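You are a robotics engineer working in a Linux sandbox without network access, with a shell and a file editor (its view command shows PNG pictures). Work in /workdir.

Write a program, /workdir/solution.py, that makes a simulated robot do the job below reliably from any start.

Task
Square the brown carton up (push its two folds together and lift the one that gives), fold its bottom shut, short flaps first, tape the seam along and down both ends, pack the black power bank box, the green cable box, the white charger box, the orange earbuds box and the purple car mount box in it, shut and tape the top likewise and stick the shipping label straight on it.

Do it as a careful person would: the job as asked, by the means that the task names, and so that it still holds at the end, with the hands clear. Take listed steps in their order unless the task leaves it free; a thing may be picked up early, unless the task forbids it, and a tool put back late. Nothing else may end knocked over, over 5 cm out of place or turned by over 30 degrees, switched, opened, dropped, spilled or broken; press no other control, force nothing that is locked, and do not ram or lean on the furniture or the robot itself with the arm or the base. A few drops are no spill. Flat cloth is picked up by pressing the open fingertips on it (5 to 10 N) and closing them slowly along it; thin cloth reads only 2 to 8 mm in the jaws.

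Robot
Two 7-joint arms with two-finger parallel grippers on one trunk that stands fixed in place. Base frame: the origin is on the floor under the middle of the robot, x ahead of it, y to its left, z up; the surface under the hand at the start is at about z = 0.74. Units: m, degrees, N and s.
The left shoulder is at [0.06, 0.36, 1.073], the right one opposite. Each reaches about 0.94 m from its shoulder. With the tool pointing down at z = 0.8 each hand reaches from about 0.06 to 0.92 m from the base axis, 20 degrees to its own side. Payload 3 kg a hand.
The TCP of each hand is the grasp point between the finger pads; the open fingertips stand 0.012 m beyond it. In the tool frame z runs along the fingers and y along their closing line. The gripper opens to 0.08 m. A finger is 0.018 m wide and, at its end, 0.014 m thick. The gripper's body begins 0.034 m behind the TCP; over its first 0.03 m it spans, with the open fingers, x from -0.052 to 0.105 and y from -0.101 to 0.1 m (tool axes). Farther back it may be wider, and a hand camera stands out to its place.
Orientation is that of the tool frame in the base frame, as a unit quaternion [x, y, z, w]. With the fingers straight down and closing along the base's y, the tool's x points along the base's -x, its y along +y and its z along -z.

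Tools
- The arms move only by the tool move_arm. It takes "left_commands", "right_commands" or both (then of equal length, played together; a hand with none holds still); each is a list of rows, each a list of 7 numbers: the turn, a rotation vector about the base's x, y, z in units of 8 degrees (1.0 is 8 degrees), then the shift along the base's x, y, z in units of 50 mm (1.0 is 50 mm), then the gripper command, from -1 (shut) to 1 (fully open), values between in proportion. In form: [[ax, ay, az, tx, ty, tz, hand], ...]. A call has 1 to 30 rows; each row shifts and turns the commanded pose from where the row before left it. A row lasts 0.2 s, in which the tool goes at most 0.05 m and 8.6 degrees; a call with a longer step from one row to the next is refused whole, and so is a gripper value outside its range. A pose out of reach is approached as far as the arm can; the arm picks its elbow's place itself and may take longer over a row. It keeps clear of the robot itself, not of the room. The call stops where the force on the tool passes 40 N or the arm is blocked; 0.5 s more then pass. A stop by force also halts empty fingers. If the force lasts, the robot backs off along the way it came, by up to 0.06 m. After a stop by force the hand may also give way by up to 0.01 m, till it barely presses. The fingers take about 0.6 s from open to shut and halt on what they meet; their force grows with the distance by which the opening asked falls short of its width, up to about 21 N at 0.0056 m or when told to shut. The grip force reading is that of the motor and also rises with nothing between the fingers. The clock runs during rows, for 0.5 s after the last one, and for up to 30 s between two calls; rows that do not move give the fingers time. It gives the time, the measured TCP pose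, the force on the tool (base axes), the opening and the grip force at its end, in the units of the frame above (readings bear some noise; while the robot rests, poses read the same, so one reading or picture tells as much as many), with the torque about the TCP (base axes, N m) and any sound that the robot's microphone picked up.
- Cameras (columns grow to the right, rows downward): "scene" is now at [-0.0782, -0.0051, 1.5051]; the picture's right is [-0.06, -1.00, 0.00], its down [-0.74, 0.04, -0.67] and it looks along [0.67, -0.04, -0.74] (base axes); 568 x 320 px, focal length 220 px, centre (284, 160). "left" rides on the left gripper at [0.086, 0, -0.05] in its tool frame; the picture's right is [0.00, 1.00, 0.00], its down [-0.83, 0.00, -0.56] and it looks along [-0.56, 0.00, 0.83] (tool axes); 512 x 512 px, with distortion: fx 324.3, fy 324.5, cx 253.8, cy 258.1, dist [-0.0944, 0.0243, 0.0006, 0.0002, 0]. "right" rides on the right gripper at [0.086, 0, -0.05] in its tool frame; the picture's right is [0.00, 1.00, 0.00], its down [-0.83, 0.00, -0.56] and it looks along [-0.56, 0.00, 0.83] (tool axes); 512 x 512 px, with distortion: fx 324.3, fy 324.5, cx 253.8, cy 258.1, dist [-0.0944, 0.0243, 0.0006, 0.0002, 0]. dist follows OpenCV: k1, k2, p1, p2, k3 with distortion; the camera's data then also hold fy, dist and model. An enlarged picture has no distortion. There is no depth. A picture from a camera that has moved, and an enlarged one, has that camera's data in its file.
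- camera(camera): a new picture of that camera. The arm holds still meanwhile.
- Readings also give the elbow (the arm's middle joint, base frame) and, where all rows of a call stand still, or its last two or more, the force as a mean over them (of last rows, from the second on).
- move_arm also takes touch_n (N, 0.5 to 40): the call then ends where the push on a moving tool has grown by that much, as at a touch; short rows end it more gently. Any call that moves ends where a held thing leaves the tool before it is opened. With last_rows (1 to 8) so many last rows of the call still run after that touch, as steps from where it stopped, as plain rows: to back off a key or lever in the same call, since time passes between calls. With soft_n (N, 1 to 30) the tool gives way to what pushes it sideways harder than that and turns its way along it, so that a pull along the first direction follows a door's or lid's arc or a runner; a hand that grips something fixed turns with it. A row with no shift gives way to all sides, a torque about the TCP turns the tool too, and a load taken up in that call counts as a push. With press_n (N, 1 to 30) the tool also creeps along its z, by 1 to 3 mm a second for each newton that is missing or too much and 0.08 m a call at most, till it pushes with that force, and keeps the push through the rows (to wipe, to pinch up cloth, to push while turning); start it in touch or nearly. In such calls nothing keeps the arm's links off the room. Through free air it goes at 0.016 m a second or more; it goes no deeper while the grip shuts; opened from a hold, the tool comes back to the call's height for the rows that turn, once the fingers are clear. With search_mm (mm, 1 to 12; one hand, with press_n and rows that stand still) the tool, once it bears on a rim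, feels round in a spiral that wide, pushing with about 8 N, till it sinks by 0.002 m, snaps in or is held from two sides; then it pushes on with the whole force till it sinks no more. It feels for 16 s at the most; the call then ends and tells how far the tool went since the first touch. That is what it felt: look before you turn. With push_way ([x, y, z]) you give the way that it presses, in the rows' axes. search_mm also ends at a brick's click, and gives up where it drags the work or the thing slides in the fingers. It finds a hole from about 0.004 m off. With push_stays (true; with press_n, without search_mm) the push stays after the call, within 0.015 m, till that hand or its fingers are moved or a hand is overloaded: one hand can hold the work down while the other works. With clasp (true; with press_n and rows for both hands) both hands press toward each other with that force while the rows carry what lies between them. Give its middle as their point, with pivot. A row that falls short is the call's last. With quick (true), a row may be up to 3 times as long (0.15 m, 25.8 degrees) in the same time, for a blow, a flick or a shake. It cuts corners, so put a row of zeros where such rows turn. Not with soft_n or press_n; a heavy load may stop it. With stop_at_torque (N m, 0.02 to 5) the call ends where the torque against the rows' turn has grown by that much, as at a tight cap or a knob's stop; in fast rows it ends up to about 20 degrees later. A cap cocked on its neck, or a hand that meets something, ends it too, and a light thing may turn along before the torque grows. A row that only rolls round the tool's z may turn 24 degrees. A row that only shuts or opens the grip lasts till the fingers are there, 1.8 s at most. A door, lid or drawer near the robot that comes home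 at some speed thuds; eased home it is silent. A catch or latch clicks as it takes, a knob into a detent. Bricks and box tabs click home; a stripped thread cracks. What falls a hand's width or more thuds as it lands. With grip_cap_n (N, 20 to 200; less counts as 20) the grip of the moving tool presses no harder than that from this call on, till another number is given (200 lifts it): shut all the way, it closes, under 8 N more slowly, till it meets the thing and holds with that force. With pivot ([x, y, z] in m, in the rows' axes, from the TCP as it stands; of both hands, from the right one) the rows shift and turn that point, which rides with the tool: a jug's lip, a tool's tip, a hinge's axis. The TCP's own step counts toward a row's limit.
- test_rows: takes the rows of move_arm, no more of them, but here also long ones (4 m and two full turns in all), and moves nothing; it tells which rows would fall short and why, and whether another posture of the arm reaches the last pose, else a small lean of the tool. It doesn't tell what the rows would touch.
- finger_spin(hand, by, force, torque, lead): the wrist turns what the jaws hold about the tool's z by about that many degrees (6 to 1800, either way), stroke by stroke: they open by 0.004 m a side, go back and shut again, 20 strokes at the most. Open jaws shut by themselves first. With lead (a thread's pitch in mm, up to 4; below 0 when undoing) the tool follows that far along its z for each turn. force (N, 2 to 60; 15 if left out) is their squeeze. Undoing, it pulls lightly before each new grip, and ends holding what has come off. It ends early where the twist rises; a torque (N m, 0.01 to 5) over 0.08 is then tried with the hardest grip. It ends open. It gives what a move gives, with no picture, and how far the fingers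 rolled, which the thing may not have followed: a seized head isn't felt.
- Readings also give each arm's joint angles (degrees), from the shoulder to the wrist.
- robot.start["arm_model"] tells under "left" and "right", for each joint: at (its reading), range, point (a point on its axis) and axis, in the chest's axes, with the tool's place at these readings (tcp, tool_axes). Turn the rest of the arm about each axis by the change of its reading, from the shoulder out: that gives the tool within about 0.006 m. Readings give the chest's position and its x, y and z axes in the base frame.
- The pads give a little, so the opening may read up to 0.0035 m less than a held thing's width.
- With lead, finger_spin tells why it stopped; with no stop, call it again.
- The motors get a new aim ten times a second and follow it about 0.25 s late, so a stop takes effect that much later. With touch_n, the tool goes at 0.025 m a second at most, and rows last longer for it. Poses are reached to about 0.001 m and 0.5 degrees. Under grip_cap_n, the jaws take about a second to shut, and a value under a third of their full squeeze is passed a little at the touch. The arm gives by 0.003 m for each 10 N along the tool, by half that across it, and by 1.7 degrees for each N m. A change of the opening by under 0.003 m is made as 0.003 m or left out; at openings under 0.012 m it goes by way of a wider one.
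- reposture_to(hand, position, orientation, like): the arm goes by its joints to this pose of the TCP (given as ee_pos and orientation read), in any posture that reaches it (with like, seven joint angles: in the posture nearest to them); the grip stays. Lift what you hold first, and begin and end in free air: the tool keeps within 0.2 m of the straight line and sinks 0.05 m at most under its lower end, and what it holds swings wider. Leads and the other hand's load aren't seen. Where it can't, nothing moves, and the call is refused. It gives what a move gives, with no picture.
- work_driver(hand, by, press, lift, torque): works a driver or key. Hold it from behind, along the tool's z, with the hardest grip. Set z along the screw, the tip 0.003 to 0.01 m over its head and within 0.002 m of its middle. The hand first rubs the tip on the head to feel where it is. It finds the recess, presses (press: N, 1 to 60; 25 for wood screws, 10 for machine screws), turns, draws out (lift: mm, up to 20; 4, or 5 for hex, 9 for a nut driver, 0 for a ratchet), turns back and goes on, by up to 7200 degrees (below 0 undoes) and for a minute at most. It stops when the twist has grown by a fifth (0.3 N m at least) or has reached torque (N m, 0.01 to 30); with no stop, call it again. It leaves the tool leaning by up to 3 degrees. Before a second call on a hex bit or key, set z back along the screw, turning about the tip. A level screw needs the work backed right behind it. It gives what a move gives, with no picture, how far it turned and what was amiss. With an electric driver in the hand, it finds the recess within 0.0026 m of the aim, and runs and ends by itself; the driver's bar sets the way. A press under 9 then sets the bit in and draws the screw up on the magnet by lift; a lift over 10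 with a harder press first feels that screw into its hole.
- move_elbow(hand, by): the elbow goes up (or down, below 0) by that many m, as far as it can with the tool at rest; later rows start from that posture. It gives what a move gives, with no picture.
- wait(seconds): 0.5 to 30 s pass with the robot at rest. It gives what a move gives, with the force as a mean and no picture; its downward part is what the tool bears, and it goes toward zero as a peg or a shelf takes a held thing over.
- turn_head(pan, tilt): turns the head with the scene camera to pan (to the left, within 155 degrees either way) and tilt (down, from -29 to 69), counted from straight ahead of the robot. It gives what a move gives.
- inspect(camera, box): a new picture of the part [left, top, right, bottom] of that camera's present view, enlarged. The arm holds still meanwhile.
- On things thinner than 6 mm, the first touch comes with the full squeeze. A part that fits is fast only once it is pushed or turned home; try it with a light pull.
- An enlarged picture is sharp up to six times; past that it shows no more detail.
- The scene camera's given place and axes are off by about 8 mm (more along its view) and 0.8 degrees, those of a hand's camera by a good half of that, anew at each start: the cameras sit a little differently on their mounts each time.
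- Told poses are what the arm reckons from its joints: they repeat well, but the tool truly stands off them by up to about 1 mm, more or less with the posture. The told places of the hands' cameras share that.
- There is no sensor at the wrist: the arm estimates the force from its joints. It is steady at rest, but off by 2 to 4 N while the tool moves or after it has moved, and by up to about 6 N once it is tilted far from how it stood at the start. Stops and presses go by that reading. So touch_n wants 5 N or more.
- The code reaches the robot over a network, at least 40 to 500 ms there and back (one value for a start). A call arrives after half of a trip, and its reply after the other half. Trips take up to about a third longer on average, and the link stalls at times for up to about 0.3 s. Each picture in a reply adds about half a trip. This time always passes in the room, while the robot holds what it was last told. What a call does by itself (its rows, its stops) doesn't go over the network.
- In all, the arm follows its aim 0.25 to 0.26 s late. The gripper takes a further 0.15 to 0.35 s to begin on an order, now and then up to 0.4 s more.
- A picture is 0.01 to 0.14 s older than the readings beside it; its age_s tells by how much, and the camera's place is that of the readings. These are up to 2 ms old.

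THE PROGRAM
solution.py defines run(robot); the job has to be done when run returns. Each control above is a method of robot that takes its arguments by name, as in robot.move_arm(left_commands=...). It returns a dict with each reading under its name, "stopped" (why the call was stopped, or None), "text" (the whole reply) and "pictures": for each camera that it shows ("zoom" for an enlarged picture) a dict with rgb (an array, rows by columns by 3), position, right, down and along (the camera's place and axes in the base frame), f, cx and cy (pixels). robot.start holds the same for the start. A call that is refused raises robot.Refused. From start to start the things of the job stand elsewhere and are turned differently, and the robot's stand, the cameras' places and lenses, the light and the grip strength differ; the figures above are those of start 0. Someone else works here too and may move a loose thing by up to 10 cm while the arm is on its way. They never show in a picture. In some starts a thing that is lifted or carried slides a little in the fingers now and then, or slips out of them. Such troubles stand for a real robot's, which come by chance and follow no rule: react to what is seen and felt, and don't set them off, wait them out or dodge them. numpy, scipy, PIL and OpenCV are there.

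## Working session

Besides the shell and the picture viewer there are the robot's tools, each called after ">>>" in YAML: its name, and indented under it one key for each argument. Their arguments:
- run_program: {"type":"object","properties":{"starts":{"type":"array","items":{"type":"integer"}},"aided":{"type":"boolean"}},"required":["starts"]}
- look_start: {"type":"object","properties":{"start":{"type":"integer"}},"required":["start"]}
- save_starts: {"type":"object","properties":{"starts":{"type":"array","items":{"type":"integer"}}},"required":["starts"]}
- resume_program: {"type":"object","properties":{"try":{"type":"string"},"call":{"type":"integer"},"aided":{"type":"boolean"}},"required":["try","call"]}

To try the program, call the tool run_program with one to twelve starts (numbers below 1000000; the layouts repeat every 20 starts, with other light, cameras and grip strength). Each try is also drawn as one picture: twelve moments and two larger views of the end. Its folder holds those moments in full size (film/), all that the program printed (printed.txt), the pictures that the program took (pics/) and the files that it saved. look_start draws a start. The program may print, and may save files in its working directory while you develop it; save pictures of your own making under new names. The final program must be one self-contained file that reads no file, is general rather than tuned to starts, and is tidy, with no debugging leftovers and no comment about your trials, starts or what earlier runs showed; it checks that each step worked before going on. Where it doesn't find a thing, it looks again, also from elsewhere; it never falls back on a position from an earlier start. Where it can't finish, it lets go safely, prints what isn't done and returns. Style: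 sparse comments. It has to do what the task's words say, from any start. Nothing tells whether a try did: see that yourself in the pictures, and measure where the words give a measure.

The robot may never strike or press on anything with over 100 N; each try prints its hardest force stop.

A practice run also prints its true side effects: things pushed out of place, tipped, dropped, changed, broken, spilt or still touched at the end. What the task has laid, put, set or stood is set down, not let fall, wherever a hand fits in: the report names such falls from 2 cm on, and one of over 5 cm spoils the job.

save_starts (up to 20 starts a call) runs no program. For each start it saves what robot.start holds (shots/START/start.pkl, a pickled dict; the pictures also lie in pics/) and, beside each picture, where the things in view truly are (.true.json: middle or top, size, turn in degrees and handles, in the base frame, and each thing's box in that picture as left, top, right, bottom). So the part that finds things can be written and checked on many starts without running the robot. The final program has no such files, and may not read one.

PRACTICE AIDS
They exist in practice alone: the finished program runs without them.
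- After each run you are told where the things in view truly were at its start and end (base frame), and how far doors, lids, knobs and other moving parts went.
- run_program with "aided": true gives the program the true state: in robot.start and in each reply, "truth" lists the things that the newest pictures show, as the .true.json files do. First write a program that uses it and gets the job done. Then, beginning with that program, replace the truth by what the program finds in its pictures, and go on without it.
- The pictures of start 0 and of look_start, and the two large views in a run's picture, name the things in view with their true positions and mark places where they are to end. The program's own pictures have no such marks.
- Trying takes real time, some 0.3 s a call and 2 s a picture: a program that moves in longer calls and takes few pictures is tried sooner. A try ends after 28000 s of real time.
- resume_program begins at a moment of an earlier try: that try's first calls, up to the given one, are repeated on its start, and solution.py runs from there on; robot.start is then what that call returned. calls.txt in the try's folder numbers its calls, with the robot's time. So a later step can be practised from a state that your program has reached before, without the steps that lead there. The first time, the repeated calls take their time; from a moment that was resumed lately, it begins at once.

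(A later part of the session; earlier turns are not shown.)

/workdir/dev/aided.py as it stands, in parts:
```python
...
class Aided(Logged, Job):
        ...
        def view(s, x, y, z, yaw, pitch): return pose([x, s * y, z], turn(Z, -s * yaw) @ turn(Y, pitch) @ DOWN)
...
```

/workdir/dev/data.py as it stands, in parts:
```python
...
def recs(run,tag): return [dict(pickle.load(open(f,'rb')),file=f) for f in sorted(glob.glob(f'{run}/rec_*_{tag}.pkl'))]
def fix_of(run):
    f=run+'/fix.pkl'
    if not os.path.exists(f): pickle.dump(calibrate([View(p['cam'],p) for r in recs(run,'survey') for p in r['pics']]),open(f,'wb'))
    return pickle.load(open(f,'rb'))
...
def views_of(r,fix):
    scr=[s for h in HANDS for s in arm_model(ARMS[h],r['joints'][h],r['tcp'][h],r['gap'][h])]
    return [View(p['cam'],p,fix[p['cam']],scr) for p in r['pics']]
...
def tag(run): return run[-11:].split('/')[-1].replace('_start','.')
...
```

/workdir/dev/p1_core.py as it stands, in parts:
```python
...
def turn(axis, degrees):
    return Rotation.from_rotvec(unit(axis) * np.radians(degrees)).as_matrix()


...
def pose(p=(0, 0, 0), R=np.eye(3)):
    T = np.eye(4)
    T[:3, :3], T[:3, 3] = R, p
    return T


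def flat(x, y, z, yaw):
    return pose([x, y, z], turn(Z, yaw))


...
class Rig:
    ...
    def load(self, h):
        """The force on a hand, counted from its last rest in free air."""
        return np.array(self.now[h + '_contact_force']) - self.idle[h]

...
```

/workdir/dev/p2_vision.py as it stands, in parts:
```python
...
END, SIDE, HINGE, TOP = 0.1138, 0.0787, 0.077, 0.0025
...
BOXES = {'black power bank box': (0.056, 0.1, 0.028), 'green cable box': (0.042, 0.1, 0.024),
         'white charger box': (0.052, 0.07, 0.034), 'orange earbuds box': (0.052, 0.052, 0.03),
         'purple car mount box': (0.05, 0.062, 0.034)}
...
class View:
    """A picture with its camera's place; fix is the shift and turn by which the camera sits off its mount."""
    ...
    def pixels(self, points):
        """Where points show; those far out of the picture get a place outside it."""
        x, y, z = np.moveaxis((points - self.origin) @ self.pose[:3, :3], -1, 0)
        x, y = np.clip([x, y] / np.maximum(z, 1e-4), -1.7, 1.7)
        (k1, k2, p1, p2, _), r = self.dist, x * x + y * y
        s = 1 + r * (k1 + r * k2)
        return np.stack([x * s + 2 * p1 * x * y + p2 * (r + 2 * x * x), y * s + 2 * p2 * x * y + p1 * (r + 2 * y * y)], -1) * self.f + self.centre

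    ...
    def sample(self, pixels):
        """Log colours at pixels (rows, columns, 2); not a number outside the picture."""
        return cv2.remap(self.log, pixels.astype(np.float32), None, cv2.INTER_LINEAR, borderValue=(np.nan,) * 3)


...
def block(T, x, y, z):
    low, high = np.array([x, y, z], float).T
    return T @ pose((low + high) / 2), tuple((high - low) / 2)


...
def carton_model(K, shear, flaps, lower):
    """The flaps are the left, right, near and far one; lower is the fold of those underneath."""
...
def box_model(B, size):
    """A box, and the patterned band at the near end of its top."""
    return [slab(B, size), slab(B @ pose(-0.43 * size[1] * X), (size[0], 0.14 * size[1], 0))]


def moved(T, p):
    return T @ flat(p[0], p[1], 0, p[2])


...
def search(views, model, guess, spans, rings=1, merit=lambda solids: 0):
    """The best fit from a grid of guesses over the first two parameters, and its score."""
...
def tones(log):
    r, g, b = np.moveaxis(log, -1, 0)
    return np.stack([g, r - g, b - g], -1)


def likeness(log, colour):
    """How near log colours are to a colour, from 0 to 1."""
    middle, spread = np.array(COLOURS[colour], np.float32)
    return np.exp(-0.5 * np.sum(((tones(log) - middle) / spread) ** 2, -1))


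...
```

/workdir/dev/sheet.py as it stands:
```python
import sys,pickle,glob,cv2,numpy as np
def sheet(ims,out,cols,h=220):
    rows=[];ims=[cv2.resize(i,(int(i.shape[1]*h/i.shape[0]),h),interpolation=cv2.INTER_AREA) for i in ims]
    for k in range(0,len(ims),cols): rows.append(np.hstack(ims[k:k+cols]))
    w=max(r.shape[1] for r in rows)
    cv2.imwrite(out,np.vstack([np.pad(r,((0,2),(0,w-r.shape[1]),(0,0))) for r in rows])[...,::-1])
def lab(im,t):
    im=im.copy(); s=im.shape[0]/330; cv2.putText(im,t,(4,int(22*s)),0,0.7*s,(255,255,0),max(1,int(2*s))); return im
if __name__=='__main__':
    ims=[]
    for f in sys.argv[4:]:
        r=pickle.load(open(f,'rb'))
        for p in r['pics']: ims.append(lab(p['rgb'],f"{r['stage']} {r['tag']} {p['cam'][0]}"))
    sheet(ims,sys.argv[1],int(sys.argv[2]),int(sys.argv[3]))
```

View /workdir/tmp/m.png

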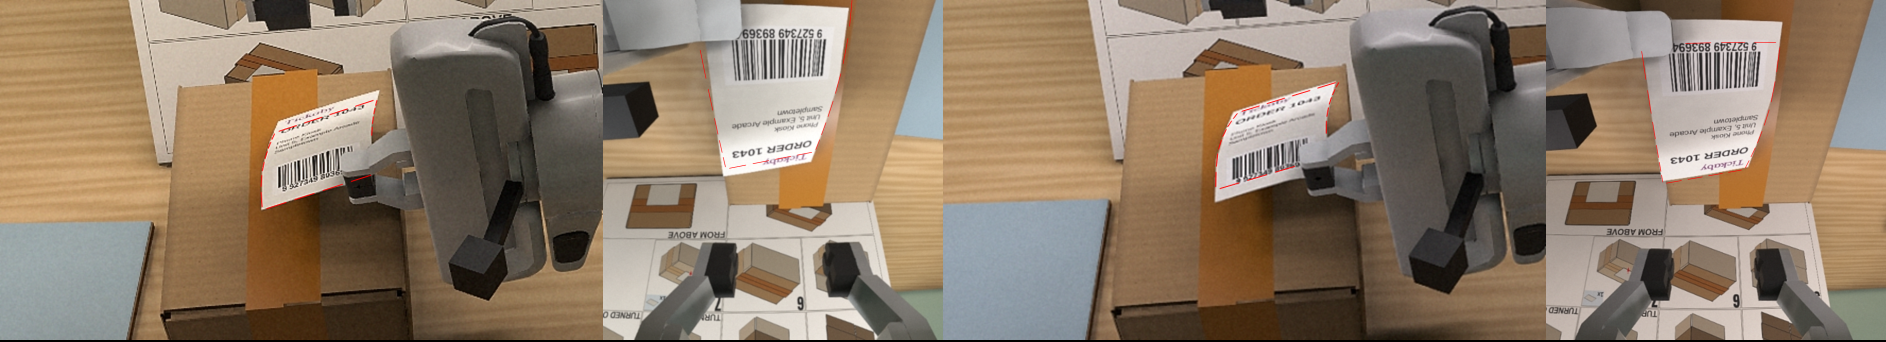

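```bash
cd /workdir; cat > tmp/b.py <<'E'
import sys; sys.path.insert(0,'/workdir/dev')
from data import *
import json
ims=[]
def label_model(L,bend):
    def across(T): return block(T,(0,1e-5),(-.038,.038),(0,0))
    T=L@pose(-0.057*X); solids=[across(T)]
    for share in (0,.2,.41,.2,.13,.06):
        T=T@pose(R=turn(Y,bend*share)); solids+=[block(T,(0,.019),(y,y+1e-5),(0,0)) for y in (-.038,.038)]; T=T@pose(.019*X)
    return solids+[across(T)]
for run in sorted(glob.glob('/workdir/runs/090*')):
    fix=fix_of(run)
    for r in recs(run,'heldlabel'):
        W=views_of(r,fix); S=r['S']; t=r['truth']['shipping label']
        model=lambda p: label_model(S@flat(p[0],p[1],p[4],p[2])@pose(R=turn(X,p[5])),p[3])
        for g in ([0,0,0],[0.004,-.004,5],[0,0,-6]):
            p,s=search(W,model,np.array(g+[21,.044,-16.5]),[.005,.005,5,4,.002,2])
            print(tag(run),p.round(4),round(s,2))
        st=pickle.load(open(run+'/ck_s30.pkl','rb')); K=st['K']
        f=sorted(glob.glob(run+'/pics/*_left.png'))[-1]; j=json.load(open(f[:-3]+'json')); j['rgb']=cv2.imread(f)[...,::-1].copy()
        if 'position' not in j: print(j.keys())
        v=View('left',j,fix['left'])
        def strip(x,z):
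            pts=np.array([[[x,y,z] for y in ys] for ys in ((-.015,-.009,.009,.015),(-.05,-.04,.04,.05))]); px=v.pixels(at(K,pts)); c=tones(v.sample(px))
            for q in px.reshape(-1,2): cv2.circle(im,tuple(np.rint(q*2).astype(int)),1,(0,255,0),-1)
            return np.median(norm((c[0]-np.median(c[1],0))*[.5,1,1],axis=1))
        im=cv2.resize(v.rgb,None,fx=2,fy=2)
        print(np.round([strip(END,z) for z in (-.012,-.025,-.04,-.055,-.08)]+[strip(x,.003) for x in (.1,.07,-.08,-.1)],2))
        ims.append(im[200:800,200:800])
sheet(ims,'tmp/m.png',4,450)
E
python tmp/b.py
```

```text
090.21 [ -0.0005   0.0012   0.3673  21.3303   0.0446 -16.6629] 0.95
090.21 [ -0.0005   0.0012   0.3688  21.3333   0.0446 -16.6641] 0.95
090.21 [ -0.0005   0.0012   0.3661  21.3275   0.0446 -16.6603] 0.95
[0.08 0.09 0.09 0.12 0.13 0.5  0.51 0.47 0.52]
090.25 [  0.0011   0.002   -0.9166  20.4725   0.0438 -16.7003] 0.95
090.25 [  0.0011   0.002   -0.9159  20.473    0.0438 -16.6988] 0.95
090.25 [  0.0011   0.002   -0.9173  20.4704   0.0438 -16.6997] 0.95
[0.08 0.09 0.1  0.13 0.14 0.49 0.54 0.43 0.47]
090.32 [  0.0007   0.0014  -0.7297  21.1881   0.0433 -16.4923] 0.96
090.32 [  0.0007   0.0014  -0.7281  21.1898   0.0433 -16.4922] 0.96
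090.32 [  0.0007   0.0014  -0.7292  21.1872   0.0433 -16.4932] 0.96
[0.09 0.09 0.11 0.17 0.18 0.49 0.47 0.42 0.45]
090.57 [  0.0002   0.0008  -0.1643  21.6673   0.0437 -17.0855] 0.87
090.57 [  0.0002   0.0008  -0.1644  21.67     0.0437 -17.0932] 0.87
090.57 [  0.0002   0.0008  -0.1671  21.6626   0.0437 -17.085 ] 0.87
[0.1  0.09 0.1  0.12 0.15 0.47 0.45 0.46 0.54]
```

View /workdir/tmp/m.png

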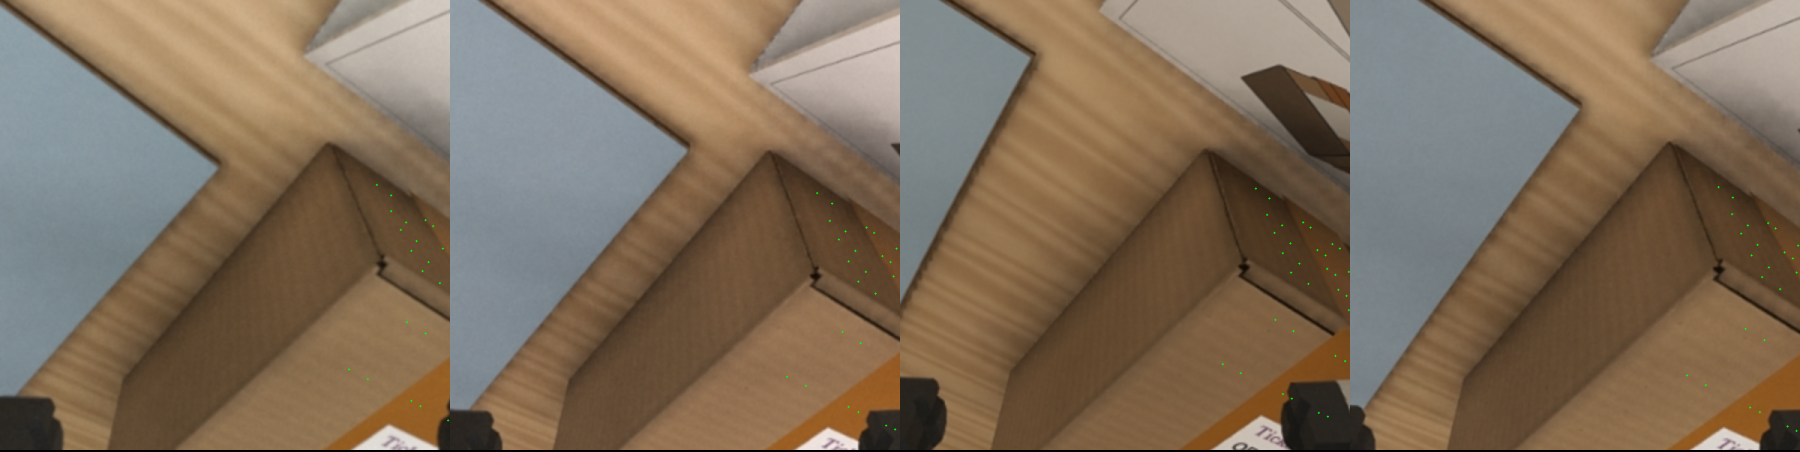

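```bash
cd /workdir; cat > tmp/b.py <<'E'
import sys; sys.path.insert(0,'/workdir/dev')
from data import *
import json
ims=[]
for s in (21,25,32,57):
    run=f'/workdir/runs/090_start{s}'; fix=fix_of(run); K=pickle.load(open(run+'/ck_s30.pkl','rb'))['K']
    f=sorted(glob.glob(run+'/pics/*_left.png'))[-1]; j=json.load(open(f[:-3]+'json')); j['rgb']=cv2.imread(f)[...,::-1].copy(); v=View('left',j,fix['left'])
    y,z=np.meshgrid(np.linspace(-.09,.09,360),np.linspace(.005,-.105,220)); px=v.pixels(at(K,np.dstack([0*y+END,y,z])))
    ims.append(np.clip(cv2.remap(v.rgb,px.astype(np.float32),None,cv2.INTER_CUBIC)*1.8,0,255).astype(np.uint8))
    c=tones(v.sample(px))[40:80].mean(0); print(np.round(100*(c[20:-20:16,1]-c[20:-20:16,2])).astype(int))
sheet(ims,'tmp/m.png',4,260)
E
python tmp/b.py
```

```text
[55 56 56 56 59 61 61 63 65 67 69 71 64 60 60 60 61 61 60 56]
[62 60 61 60 60 61 58 61 62 65 67 71 72 63 64 64 64 64 64 61]
[53 68 64 64 64 64 66 69 70 71 72 74 79 74 67 67 68 68 68 67]
[63 62 62 62 63 65 61 64 66 67 69 73 72 65 66 66 66 67 65 62]
```

View /workdir/tmp/m.png

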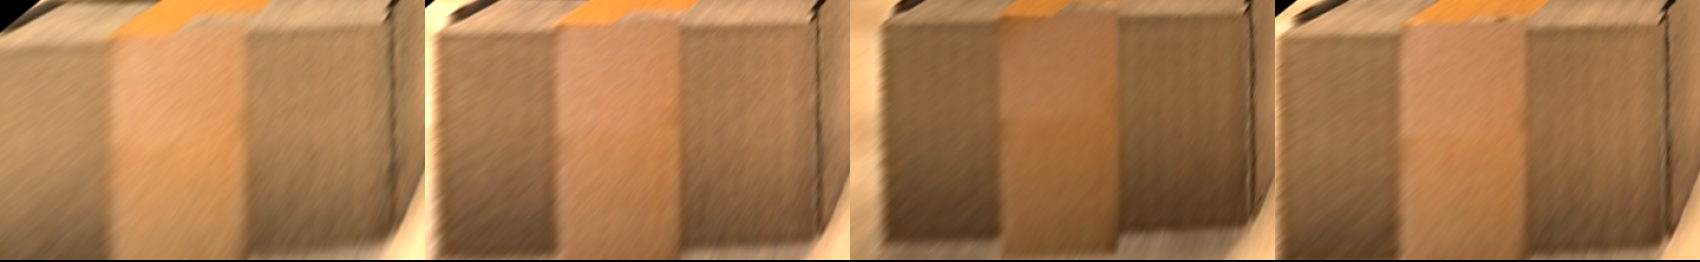

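```bash
cd /workdir; cat > tmp/b.py <<'E'
import sys; sys.path.insert(0,'/workdir/dev')
from data import *
import json
def tape_edges(view,K,x,z):
    along=X if z>0 else Z
    points=at(K,[x,0,z]+np.linspace(-.005,.005,7)[:,None,None]*along+np.linspace(-.04,.04,41)[:,None]*Y)
    row=view.sample(view.pixels(points)).mean(0)
    step=norm(row[3:-1]+row[4:]-row[1:-3]-row[:-4],axis=1)/2
    return min(step[2:11].max(),step[-11:-2].max())
for run in sorted(glob.glob('/workdir/runs/090*')):
    fix=fix_of(run)
    for r in recs(run,'carton'):
        if r['stage'] not in (11,27): continue
        V=views_of(r,fix); K0=r['guess']; lower=0 if K0[2,3]>.88 else 90
        p,_=search(V,lambda p: carton_model(moved(K0,p),p[3],[90]*4,lower),np.zeros(4),[.02,.02,6,3]); K=moved(K0,p); v=V[0]
        print(tag(run),r['stage'],*['%3d'%(100*tape_edges(v,K,x,.003)) for x in np.linspace(.1,-.1,8)],'|',*['%3d'%(100*tape_edges(v,K,-END,z)) for z in (-.014,-.025,-.04,-.055,-.07,-.09)])
    if os.path.exists(run+'/ck_s30.pkl'):
        K=pickle.load(open(run+'/ck_s30.pkl','rb'))['K']
        f=sorted(glob.glob(run+'/pics/*_left.png'))[-1]; j=json.load(open(f[:-3]+'json')); j['rgb']=cv2.imread(f)[...,::-1].copy(); v=View('left',j,fix['left'])
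        print('     far',*['%3d'%(100*tape_edges(v,K,END,z)) for z in (-.014,-.025,-.04,-.055,-.07)],'bare side',*['%3d'%(100*tape_edges(v,K@pose(R=turn(Z,90)),SIDE,z)) for z in (-.02,-.04,-.06)])
E
python tmp/b.py
```

```text
090.21 11  62  61  61  54  45  31  23  12 |  27  21  20  13   4   4
090.21 27  56  65  62  54  49  40  26  13 |  20  23  24  23  40  40
     far   4   4   3   4   3 bare side   2   2   2
090.22 11  64  55  50  41  28  15  13  41 |  54  51  52  34   3   3
090.25 11  60  60  58  51  45  34  21  13 |  28  29  33  21   4   5
090.25 27  52  59  61  57  53  42  28  15 |  31  32  33  36  55  40
     far  21  20  20  22  30 bare side   2   2   3
090.32 11  65  62  59  53  47  34  25  14 |  39  37  41  28   4   3
090.32 27  55  61  62  57  49  40  28  17 |  40  40  42  45  49  43
     far  14  17  16  20  29 bare side   2   2   2
090.43 11  56  63  58  51  42  29  18  14 |  45  39  33  25   3   5
090.44 11  52  50  40  25  15  12  35  59 |  51  54  48  47   7   4
090.55 11  51  53  48  37  25  15  18  49 |  47  48  48  31   3   4
090.57 11  63  63  56  49  41  30  17  11 |  44  45  43  27   2   4
090.57 27  59  60  57  56  45  34  22  11 |   3   3  10  45  48  43
     far  15   7   8  12  12 bare side   1   2   3
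```

```bash
cd /workdir; W=250 dev/lg 090_start22 18 18; tail -4 runs/090_start22/calls.txt | cut -c1-300; ls runs/090_start22/film; grep -h -o "stopped in row[^;]*touch[^;]*" runs/*/printed.txt runs/*/log.txt 2>/dev/null | sed 's/[0-9]\+/N/g' | sort | uniq -c | head; grep -l touch_n runs/*/calls.txt | head -3
```

```text
===== 18 <lambda> 20:01:37
#264 t492 pack:329 | l [0.75,0.35,0.853] e[0,0,-1] 0d F[-1.4,2.1,0.5] g80.0 q[-10,36,8,112,-32,6,-152] 
   extra {'stopped': 'stopped in row 4 (left hand): the force on the tool passed its limit at 40 N (the readings are from after the stop); the commanded pose is now the mea'}
#266 t494 pack:332 | l [0.75,0.35,0.796] e[1,-1,12] 0d F[-0.5,-1.6,-0.1] g80.0 q[-5,43,2,109,-32,1,-150] 
FAILED 18 <lambda> Stuck('stopped in row 4 (left hand): the force on the tool passed its limit at 40 N (the readings are from after the stop); the commanded pose is now the measured one') ['15: carton moved 0.013 12']
263 486.5 s camera
264 491.9 s move_arm
265 492.1 s camera
266 493.8 s move_arm
00_0s.png
01_32s.png
02_55s.png
03_90s.png
04_114s.png
05_145s.png
06_176s.png
07_222s.png
08_281s.png
09_352s.png
10_416s.png
11_494s.png
```

```bash
cd /workdir; cat > tmp/a.py <<'E'
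import sys; sys.path.insert(0,'/workdir/dev')
from data import *
for run in sorted(glob.glob('runs/09*')):
    last={}; out=[]
    for f in sorted(glob.glob(run+'/rec_*.pkl')):
        r=pickle.load(open(f,'rb'))
        for n,t in r['truth'].items():
            if n not in ('leaflet','label feeder','picking mat'): continue
            c=np.array(t.get('centre',t.get('top')))
            if n in last and norm(c-last[n])>.0015: out.append(f"{r['stage']}:{os.path.basename(f)[4:-4]} {n} {np.round(c-last[n],3).tolist()}")
            last[n]=c
    if out: print(run[5:],out[:6])
for r in recs('runs/090_start57','survey'):
    if 'leaflet' in r['truth']: print(r['truth']['leaflet']); break
E
python tmp/a.py | cut -c1-300; grep -n "#2[4-9] " runs/091_start76/log.txt | cut -c1-160; W=170 dev/lg 090_start57 22 23 | head -24
```

```text
091_start25 ['0:040_heldgun leaflet [0.008, 0.003, 0.0]']
091_start69 ['0:055_heldgun leaflet [0.01, 0.005, 0.0]', '0:090_gun label feeder [0.001, -0.005, 0.0]']
091_start76 ['0:029_heldgun leaflet [0.012, 0.006, 0.0]']
24:#24 t35 cycle:32 | r [0.446,-0.335,0.82] e[-1,0,0] 0d F[-0.5,-0.7,-4.2] g21.8 
25:#25 t41 carry:10 | r [0.57,-0.289,0.956] e[0,0,2] 0d F[-3.2,-0.4,-2.3] g21.8 q[-24,1,22,147,116,49,20] 
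27:#28 t45 carry:10 | r [0.665,-0.208,0.946] e[-1,1,0] 0d F[-3.0,1.2,2.1] g21.8 q[-29,36,27,116,91,76,74] 
28:#29 t47 cycle:49 | r [0.691,-0.072,0.897] e[0,-1,0] 0d F[0.6,-0.2,0.5] g21.8 q[-16,49,30,104,98,66,70] 
===== 22 take_gun 20:04:08
#309 t520 park:223 | r [0.421,-0.38,1.13] e[1,0,0] 0d F[1.0,-1.3,2.0] g0.0 q[-34,-40,26,143,17,74,-19] 
#310 repose right [-12, -36, 8, 144, 5, 72, -8] [-12, -36, 8, 144, 5, 72, -8] None
#311 t525 take_gun:178 | r [0.474,-0.31,0.875] e[0,1,0] 0d F[-0.5,0.2,-0.3] g55.3 q[-12,3,22,147,-18,40,13] 
   gun [0.502, -0.288, 0.769] 12.0 0
#314 t527 take_gun:180 | r [0.472,-0.311,0.775] e[0,-1,0] 0d F[-2.0,-0.1,-0.1] g55.3 
#315 t529 take_gun:181 | r [0.473,-0.31,0.776] e[0,0,1] 1d F[-3.0,0.5,3.2] g24.3 
#316 t532 take_gun:182 | r [0.473,-0.31,0.876] e[0,0,1] 0d F[-1.1,1.2,-6.5] g22.0 
#317 t533 take_gun:185 | r [0.472,-0.31,1.015] e[-1,0,0] 0d F[1.0,0.9,-6.4] g22.0 
#318 t539 take_gun:191 | r [0.566,-0.267,0.986] e[1,-1,-1] 0d F[-4.3,-0.7,-5.6] g22.0 q[-16,-4,18,148,117,47,25] 
   held [-0.0344 -0.0172  0.0063] 19.5
#321 t541 take_gun:197 | r [0.565,-0.265,0.941] e[1,1,1] 0d F[2.4,-0.3,0.0] g22.0 q[-12,2,22,143,111,23,34] 
#322 t542 bear:233 | r [0.565,-0.266,0.926] e[0,0,0] 0d F[-1.3,0.1,-0.1] g22.0 
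#323 t543 bear:239 | r [0.565,-0.266,0.924] e[0,0,1] 0d F[-0.8,-0.3,3.6] g22.0 
#324 t545 bear:239 | r [0.565,-0.266,0.924] e[0,-1,2] 0d F[-0.5,0.5,6.7] g22.0 
#325 t547 take_gun:200 | r [0.564,-0.266,0.922] e[-1,-1,0] 0d F[-1.0,1.1,3.4] g22.0 
#326 t548 take_gun:201 | r [0.565,-0.266,0.968] e[0,0,0] 0d F[-2.0,-0.1,-1.4] g22.0 q[-18,1,16,149,121,57,16] 
   held [-0.0348 -0.0169  0.0069] -10.6
#329 t550 take_gun:204 | r [0.565,-0.266,1.072] e[0,-1,0] 0d F[0.4,0.7,-1.2] g22.0 
#330 t552 take_gun:205 | r [0.624,-0.074,1.054] e[-1,0,0] 0d F[0.8,3.4,-1.2] g22.0 q[-12,20,24,125,112,78,46] 
   held [-0.0352 -0.0177  0.0063] -11.3
===== 23 tape_far_end 20:07:10
#333 t554 tape_far_end:225 | r [0.674,-0.083,0.887] e[0,0,0] 0d F[1.0,-0.2,2.0] g22.0 q[-10,46,21,110,110,75,64] 
#334 t556 tape_far_end:228 | r [0.661,-0.081,0.887] e[2,-1,1] 1d F[5.4,-1.1,-0.9] g22.0 rip
```

```bash
cd /workdir
cat > tmp/b.py <<'E'
import sys; sys.path.insert(0,'/workdir/dev')
from data import *
from collections import defaultdict
S=defaultdict(list); names=list(BOXES)
for run in sorted(glob.glob('/workdir/runs/090*')):
    fix=fix_of(run)
    for r in recs(run,'carton'):
        if not 14<=r['stage']<=18: continue
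        V=views_of(r,fix); K0=r['guess']
        p,_=search(V,lambda p: carton_model(moved(K0,p),p[3],p[4:],90),np.array([0,0,0,0,*r['flaps']]),[.02,.02,6,3,12,12,12,12],0); K=moved(K0,p)
        v=V[1]; k=r['stage']-14
        for j in range(k,min(5,k+2)):
            n=names[j]; x,y=np.meshgrid(np.linspace(-.1,.1,81),np.linspace(-.04,.07,45)); z=-.095+BOXES[n][2]+(.03 if j>2 else 0)
            l=likeness(v.sample(v.pixels(at(K,np.dstack([x,y,0*x+z])))),n.split()[0])
            S[n[:5],j==k].append(np.nansum(l>.3)*.0025**2/BOXES[n][0]/BOXES[n][1])
        n=names[k]
        if n in r['truth']: S[n[:5],'pos'].append(np.round(1000*at(inv(K),r['truth'][n]['centre'])).astype(int).tolist())
    for r in recs(run,'heldbox'):
        n=r['name']; size=BOXES[n]; t=r['truth'][n]; T=flat(*t['centre'][:2],t['centre'][2]+size[2]/2,t['yaw']+90); W=views_of(r,fix)
        best=max((search(W,lambda p:box_model(moved(B,p),size),np.zeros(3),[.006,.006,4],0)+(B,) for B in (T,T@pose(R=turn(Z,180)))),key=lambda f:f[1])
        S[n[:5],'held'].append([round(best[1],2),round(1000*norm(best[0][:2]))])
for k in S: print(k,str(np.round(S[k],2).tolist()).replace(' ',''))
E
python tmp/b.py
```

```text
('black', True) [0.44,0.64,0.47,0.33,0.33,0.59,0.69,0.46]
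('green', False) [0.0,0.0,0.0,0.0,0.0,0.0,0.0,0.0]
('black', 'pos') [[74,18,-82],[70,20,-82],[69,23,-82],[76,23,-82],[76,18,-82],[72,17,-82],[68,23,-82],[74,19,-82]]
('green', True) [0.87,0.8,0.86,0.81,0.81,0.79,0.86]
('white', False) [0.0,0.02,0.0,0.0,0.0,0.01,0.0]
('green', 'pos') [[-70,18,-84],[-66,22,-84],[-70,19,-84],[-68,20,-84],[-71,17,-84],[-69,19,-84],[-70,20,-84]]
('white', True) [0.54,0.66,0.51,0.45,0.43,0.49,0.53]
('orang', False) [0.01,0.02,0.02,0.01,0.02,0.02,0.02]
('white', 'pos') [[-1,21,-82],[-2,18,-82],[-3,19,-82],[0,20,-82],[-1,17,-82],[0,19,-83],[1,22,-82]]
('orang', True) [0.87,0.85,0.83,0.84,0.86,0.81,0.81]
('purpl', False) [0.02,0.07,0.04,0.01,0.02,0.1,0.02]
('orang', 'pos') [[72,20,-53],[74,17,-53],[71,20,-53],[72,19,-53],[72,18,-53],[72,23,-53],[72,19,-53]]
('purpl', True) [0.78,0.86,0.79,0.82,0.88,0.81]
('purpl', 'pos') [[-1,21,-49],[-3,17,-49],[-3,19,-49],[-3,16,-49],[-3,16,-49],[0,21,-48]]
('black', 'held') [[0.7,0.0],[0.86,1.0],[0.71,1.0],[0.83,5.0],[0.83,1.0],[0.87,0.0],[0.87,1.0],[0.79,1.0]]
('green', 'held') [[0.8,0.0],[0.77,2.0],[0.78,2.0],[0.81,1.0],[0.72,2.0],[0.79,3.0],[0.62,2.0],[0.91,5.0]]
('white', 'held') [[0.82,1.0],[0.66,2.0],[0.81,1.0],[0.82,2.0],[0.82,1.0],[0.76,1.0],[0.86,2.0]]
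('orang', 'held') [[0.6,0.0],[0.64,2.0],[0.72,2.0],[0.61,2.0],[0.71,1.0],[0.64,1.0],[0.7,1.0]]
('purpl', 'held') [[0.61,2.0],[0.59,2.0],[0.67,5.0],[0.67,1.0],[0.68,0.0],[0.69,1.0]]
```

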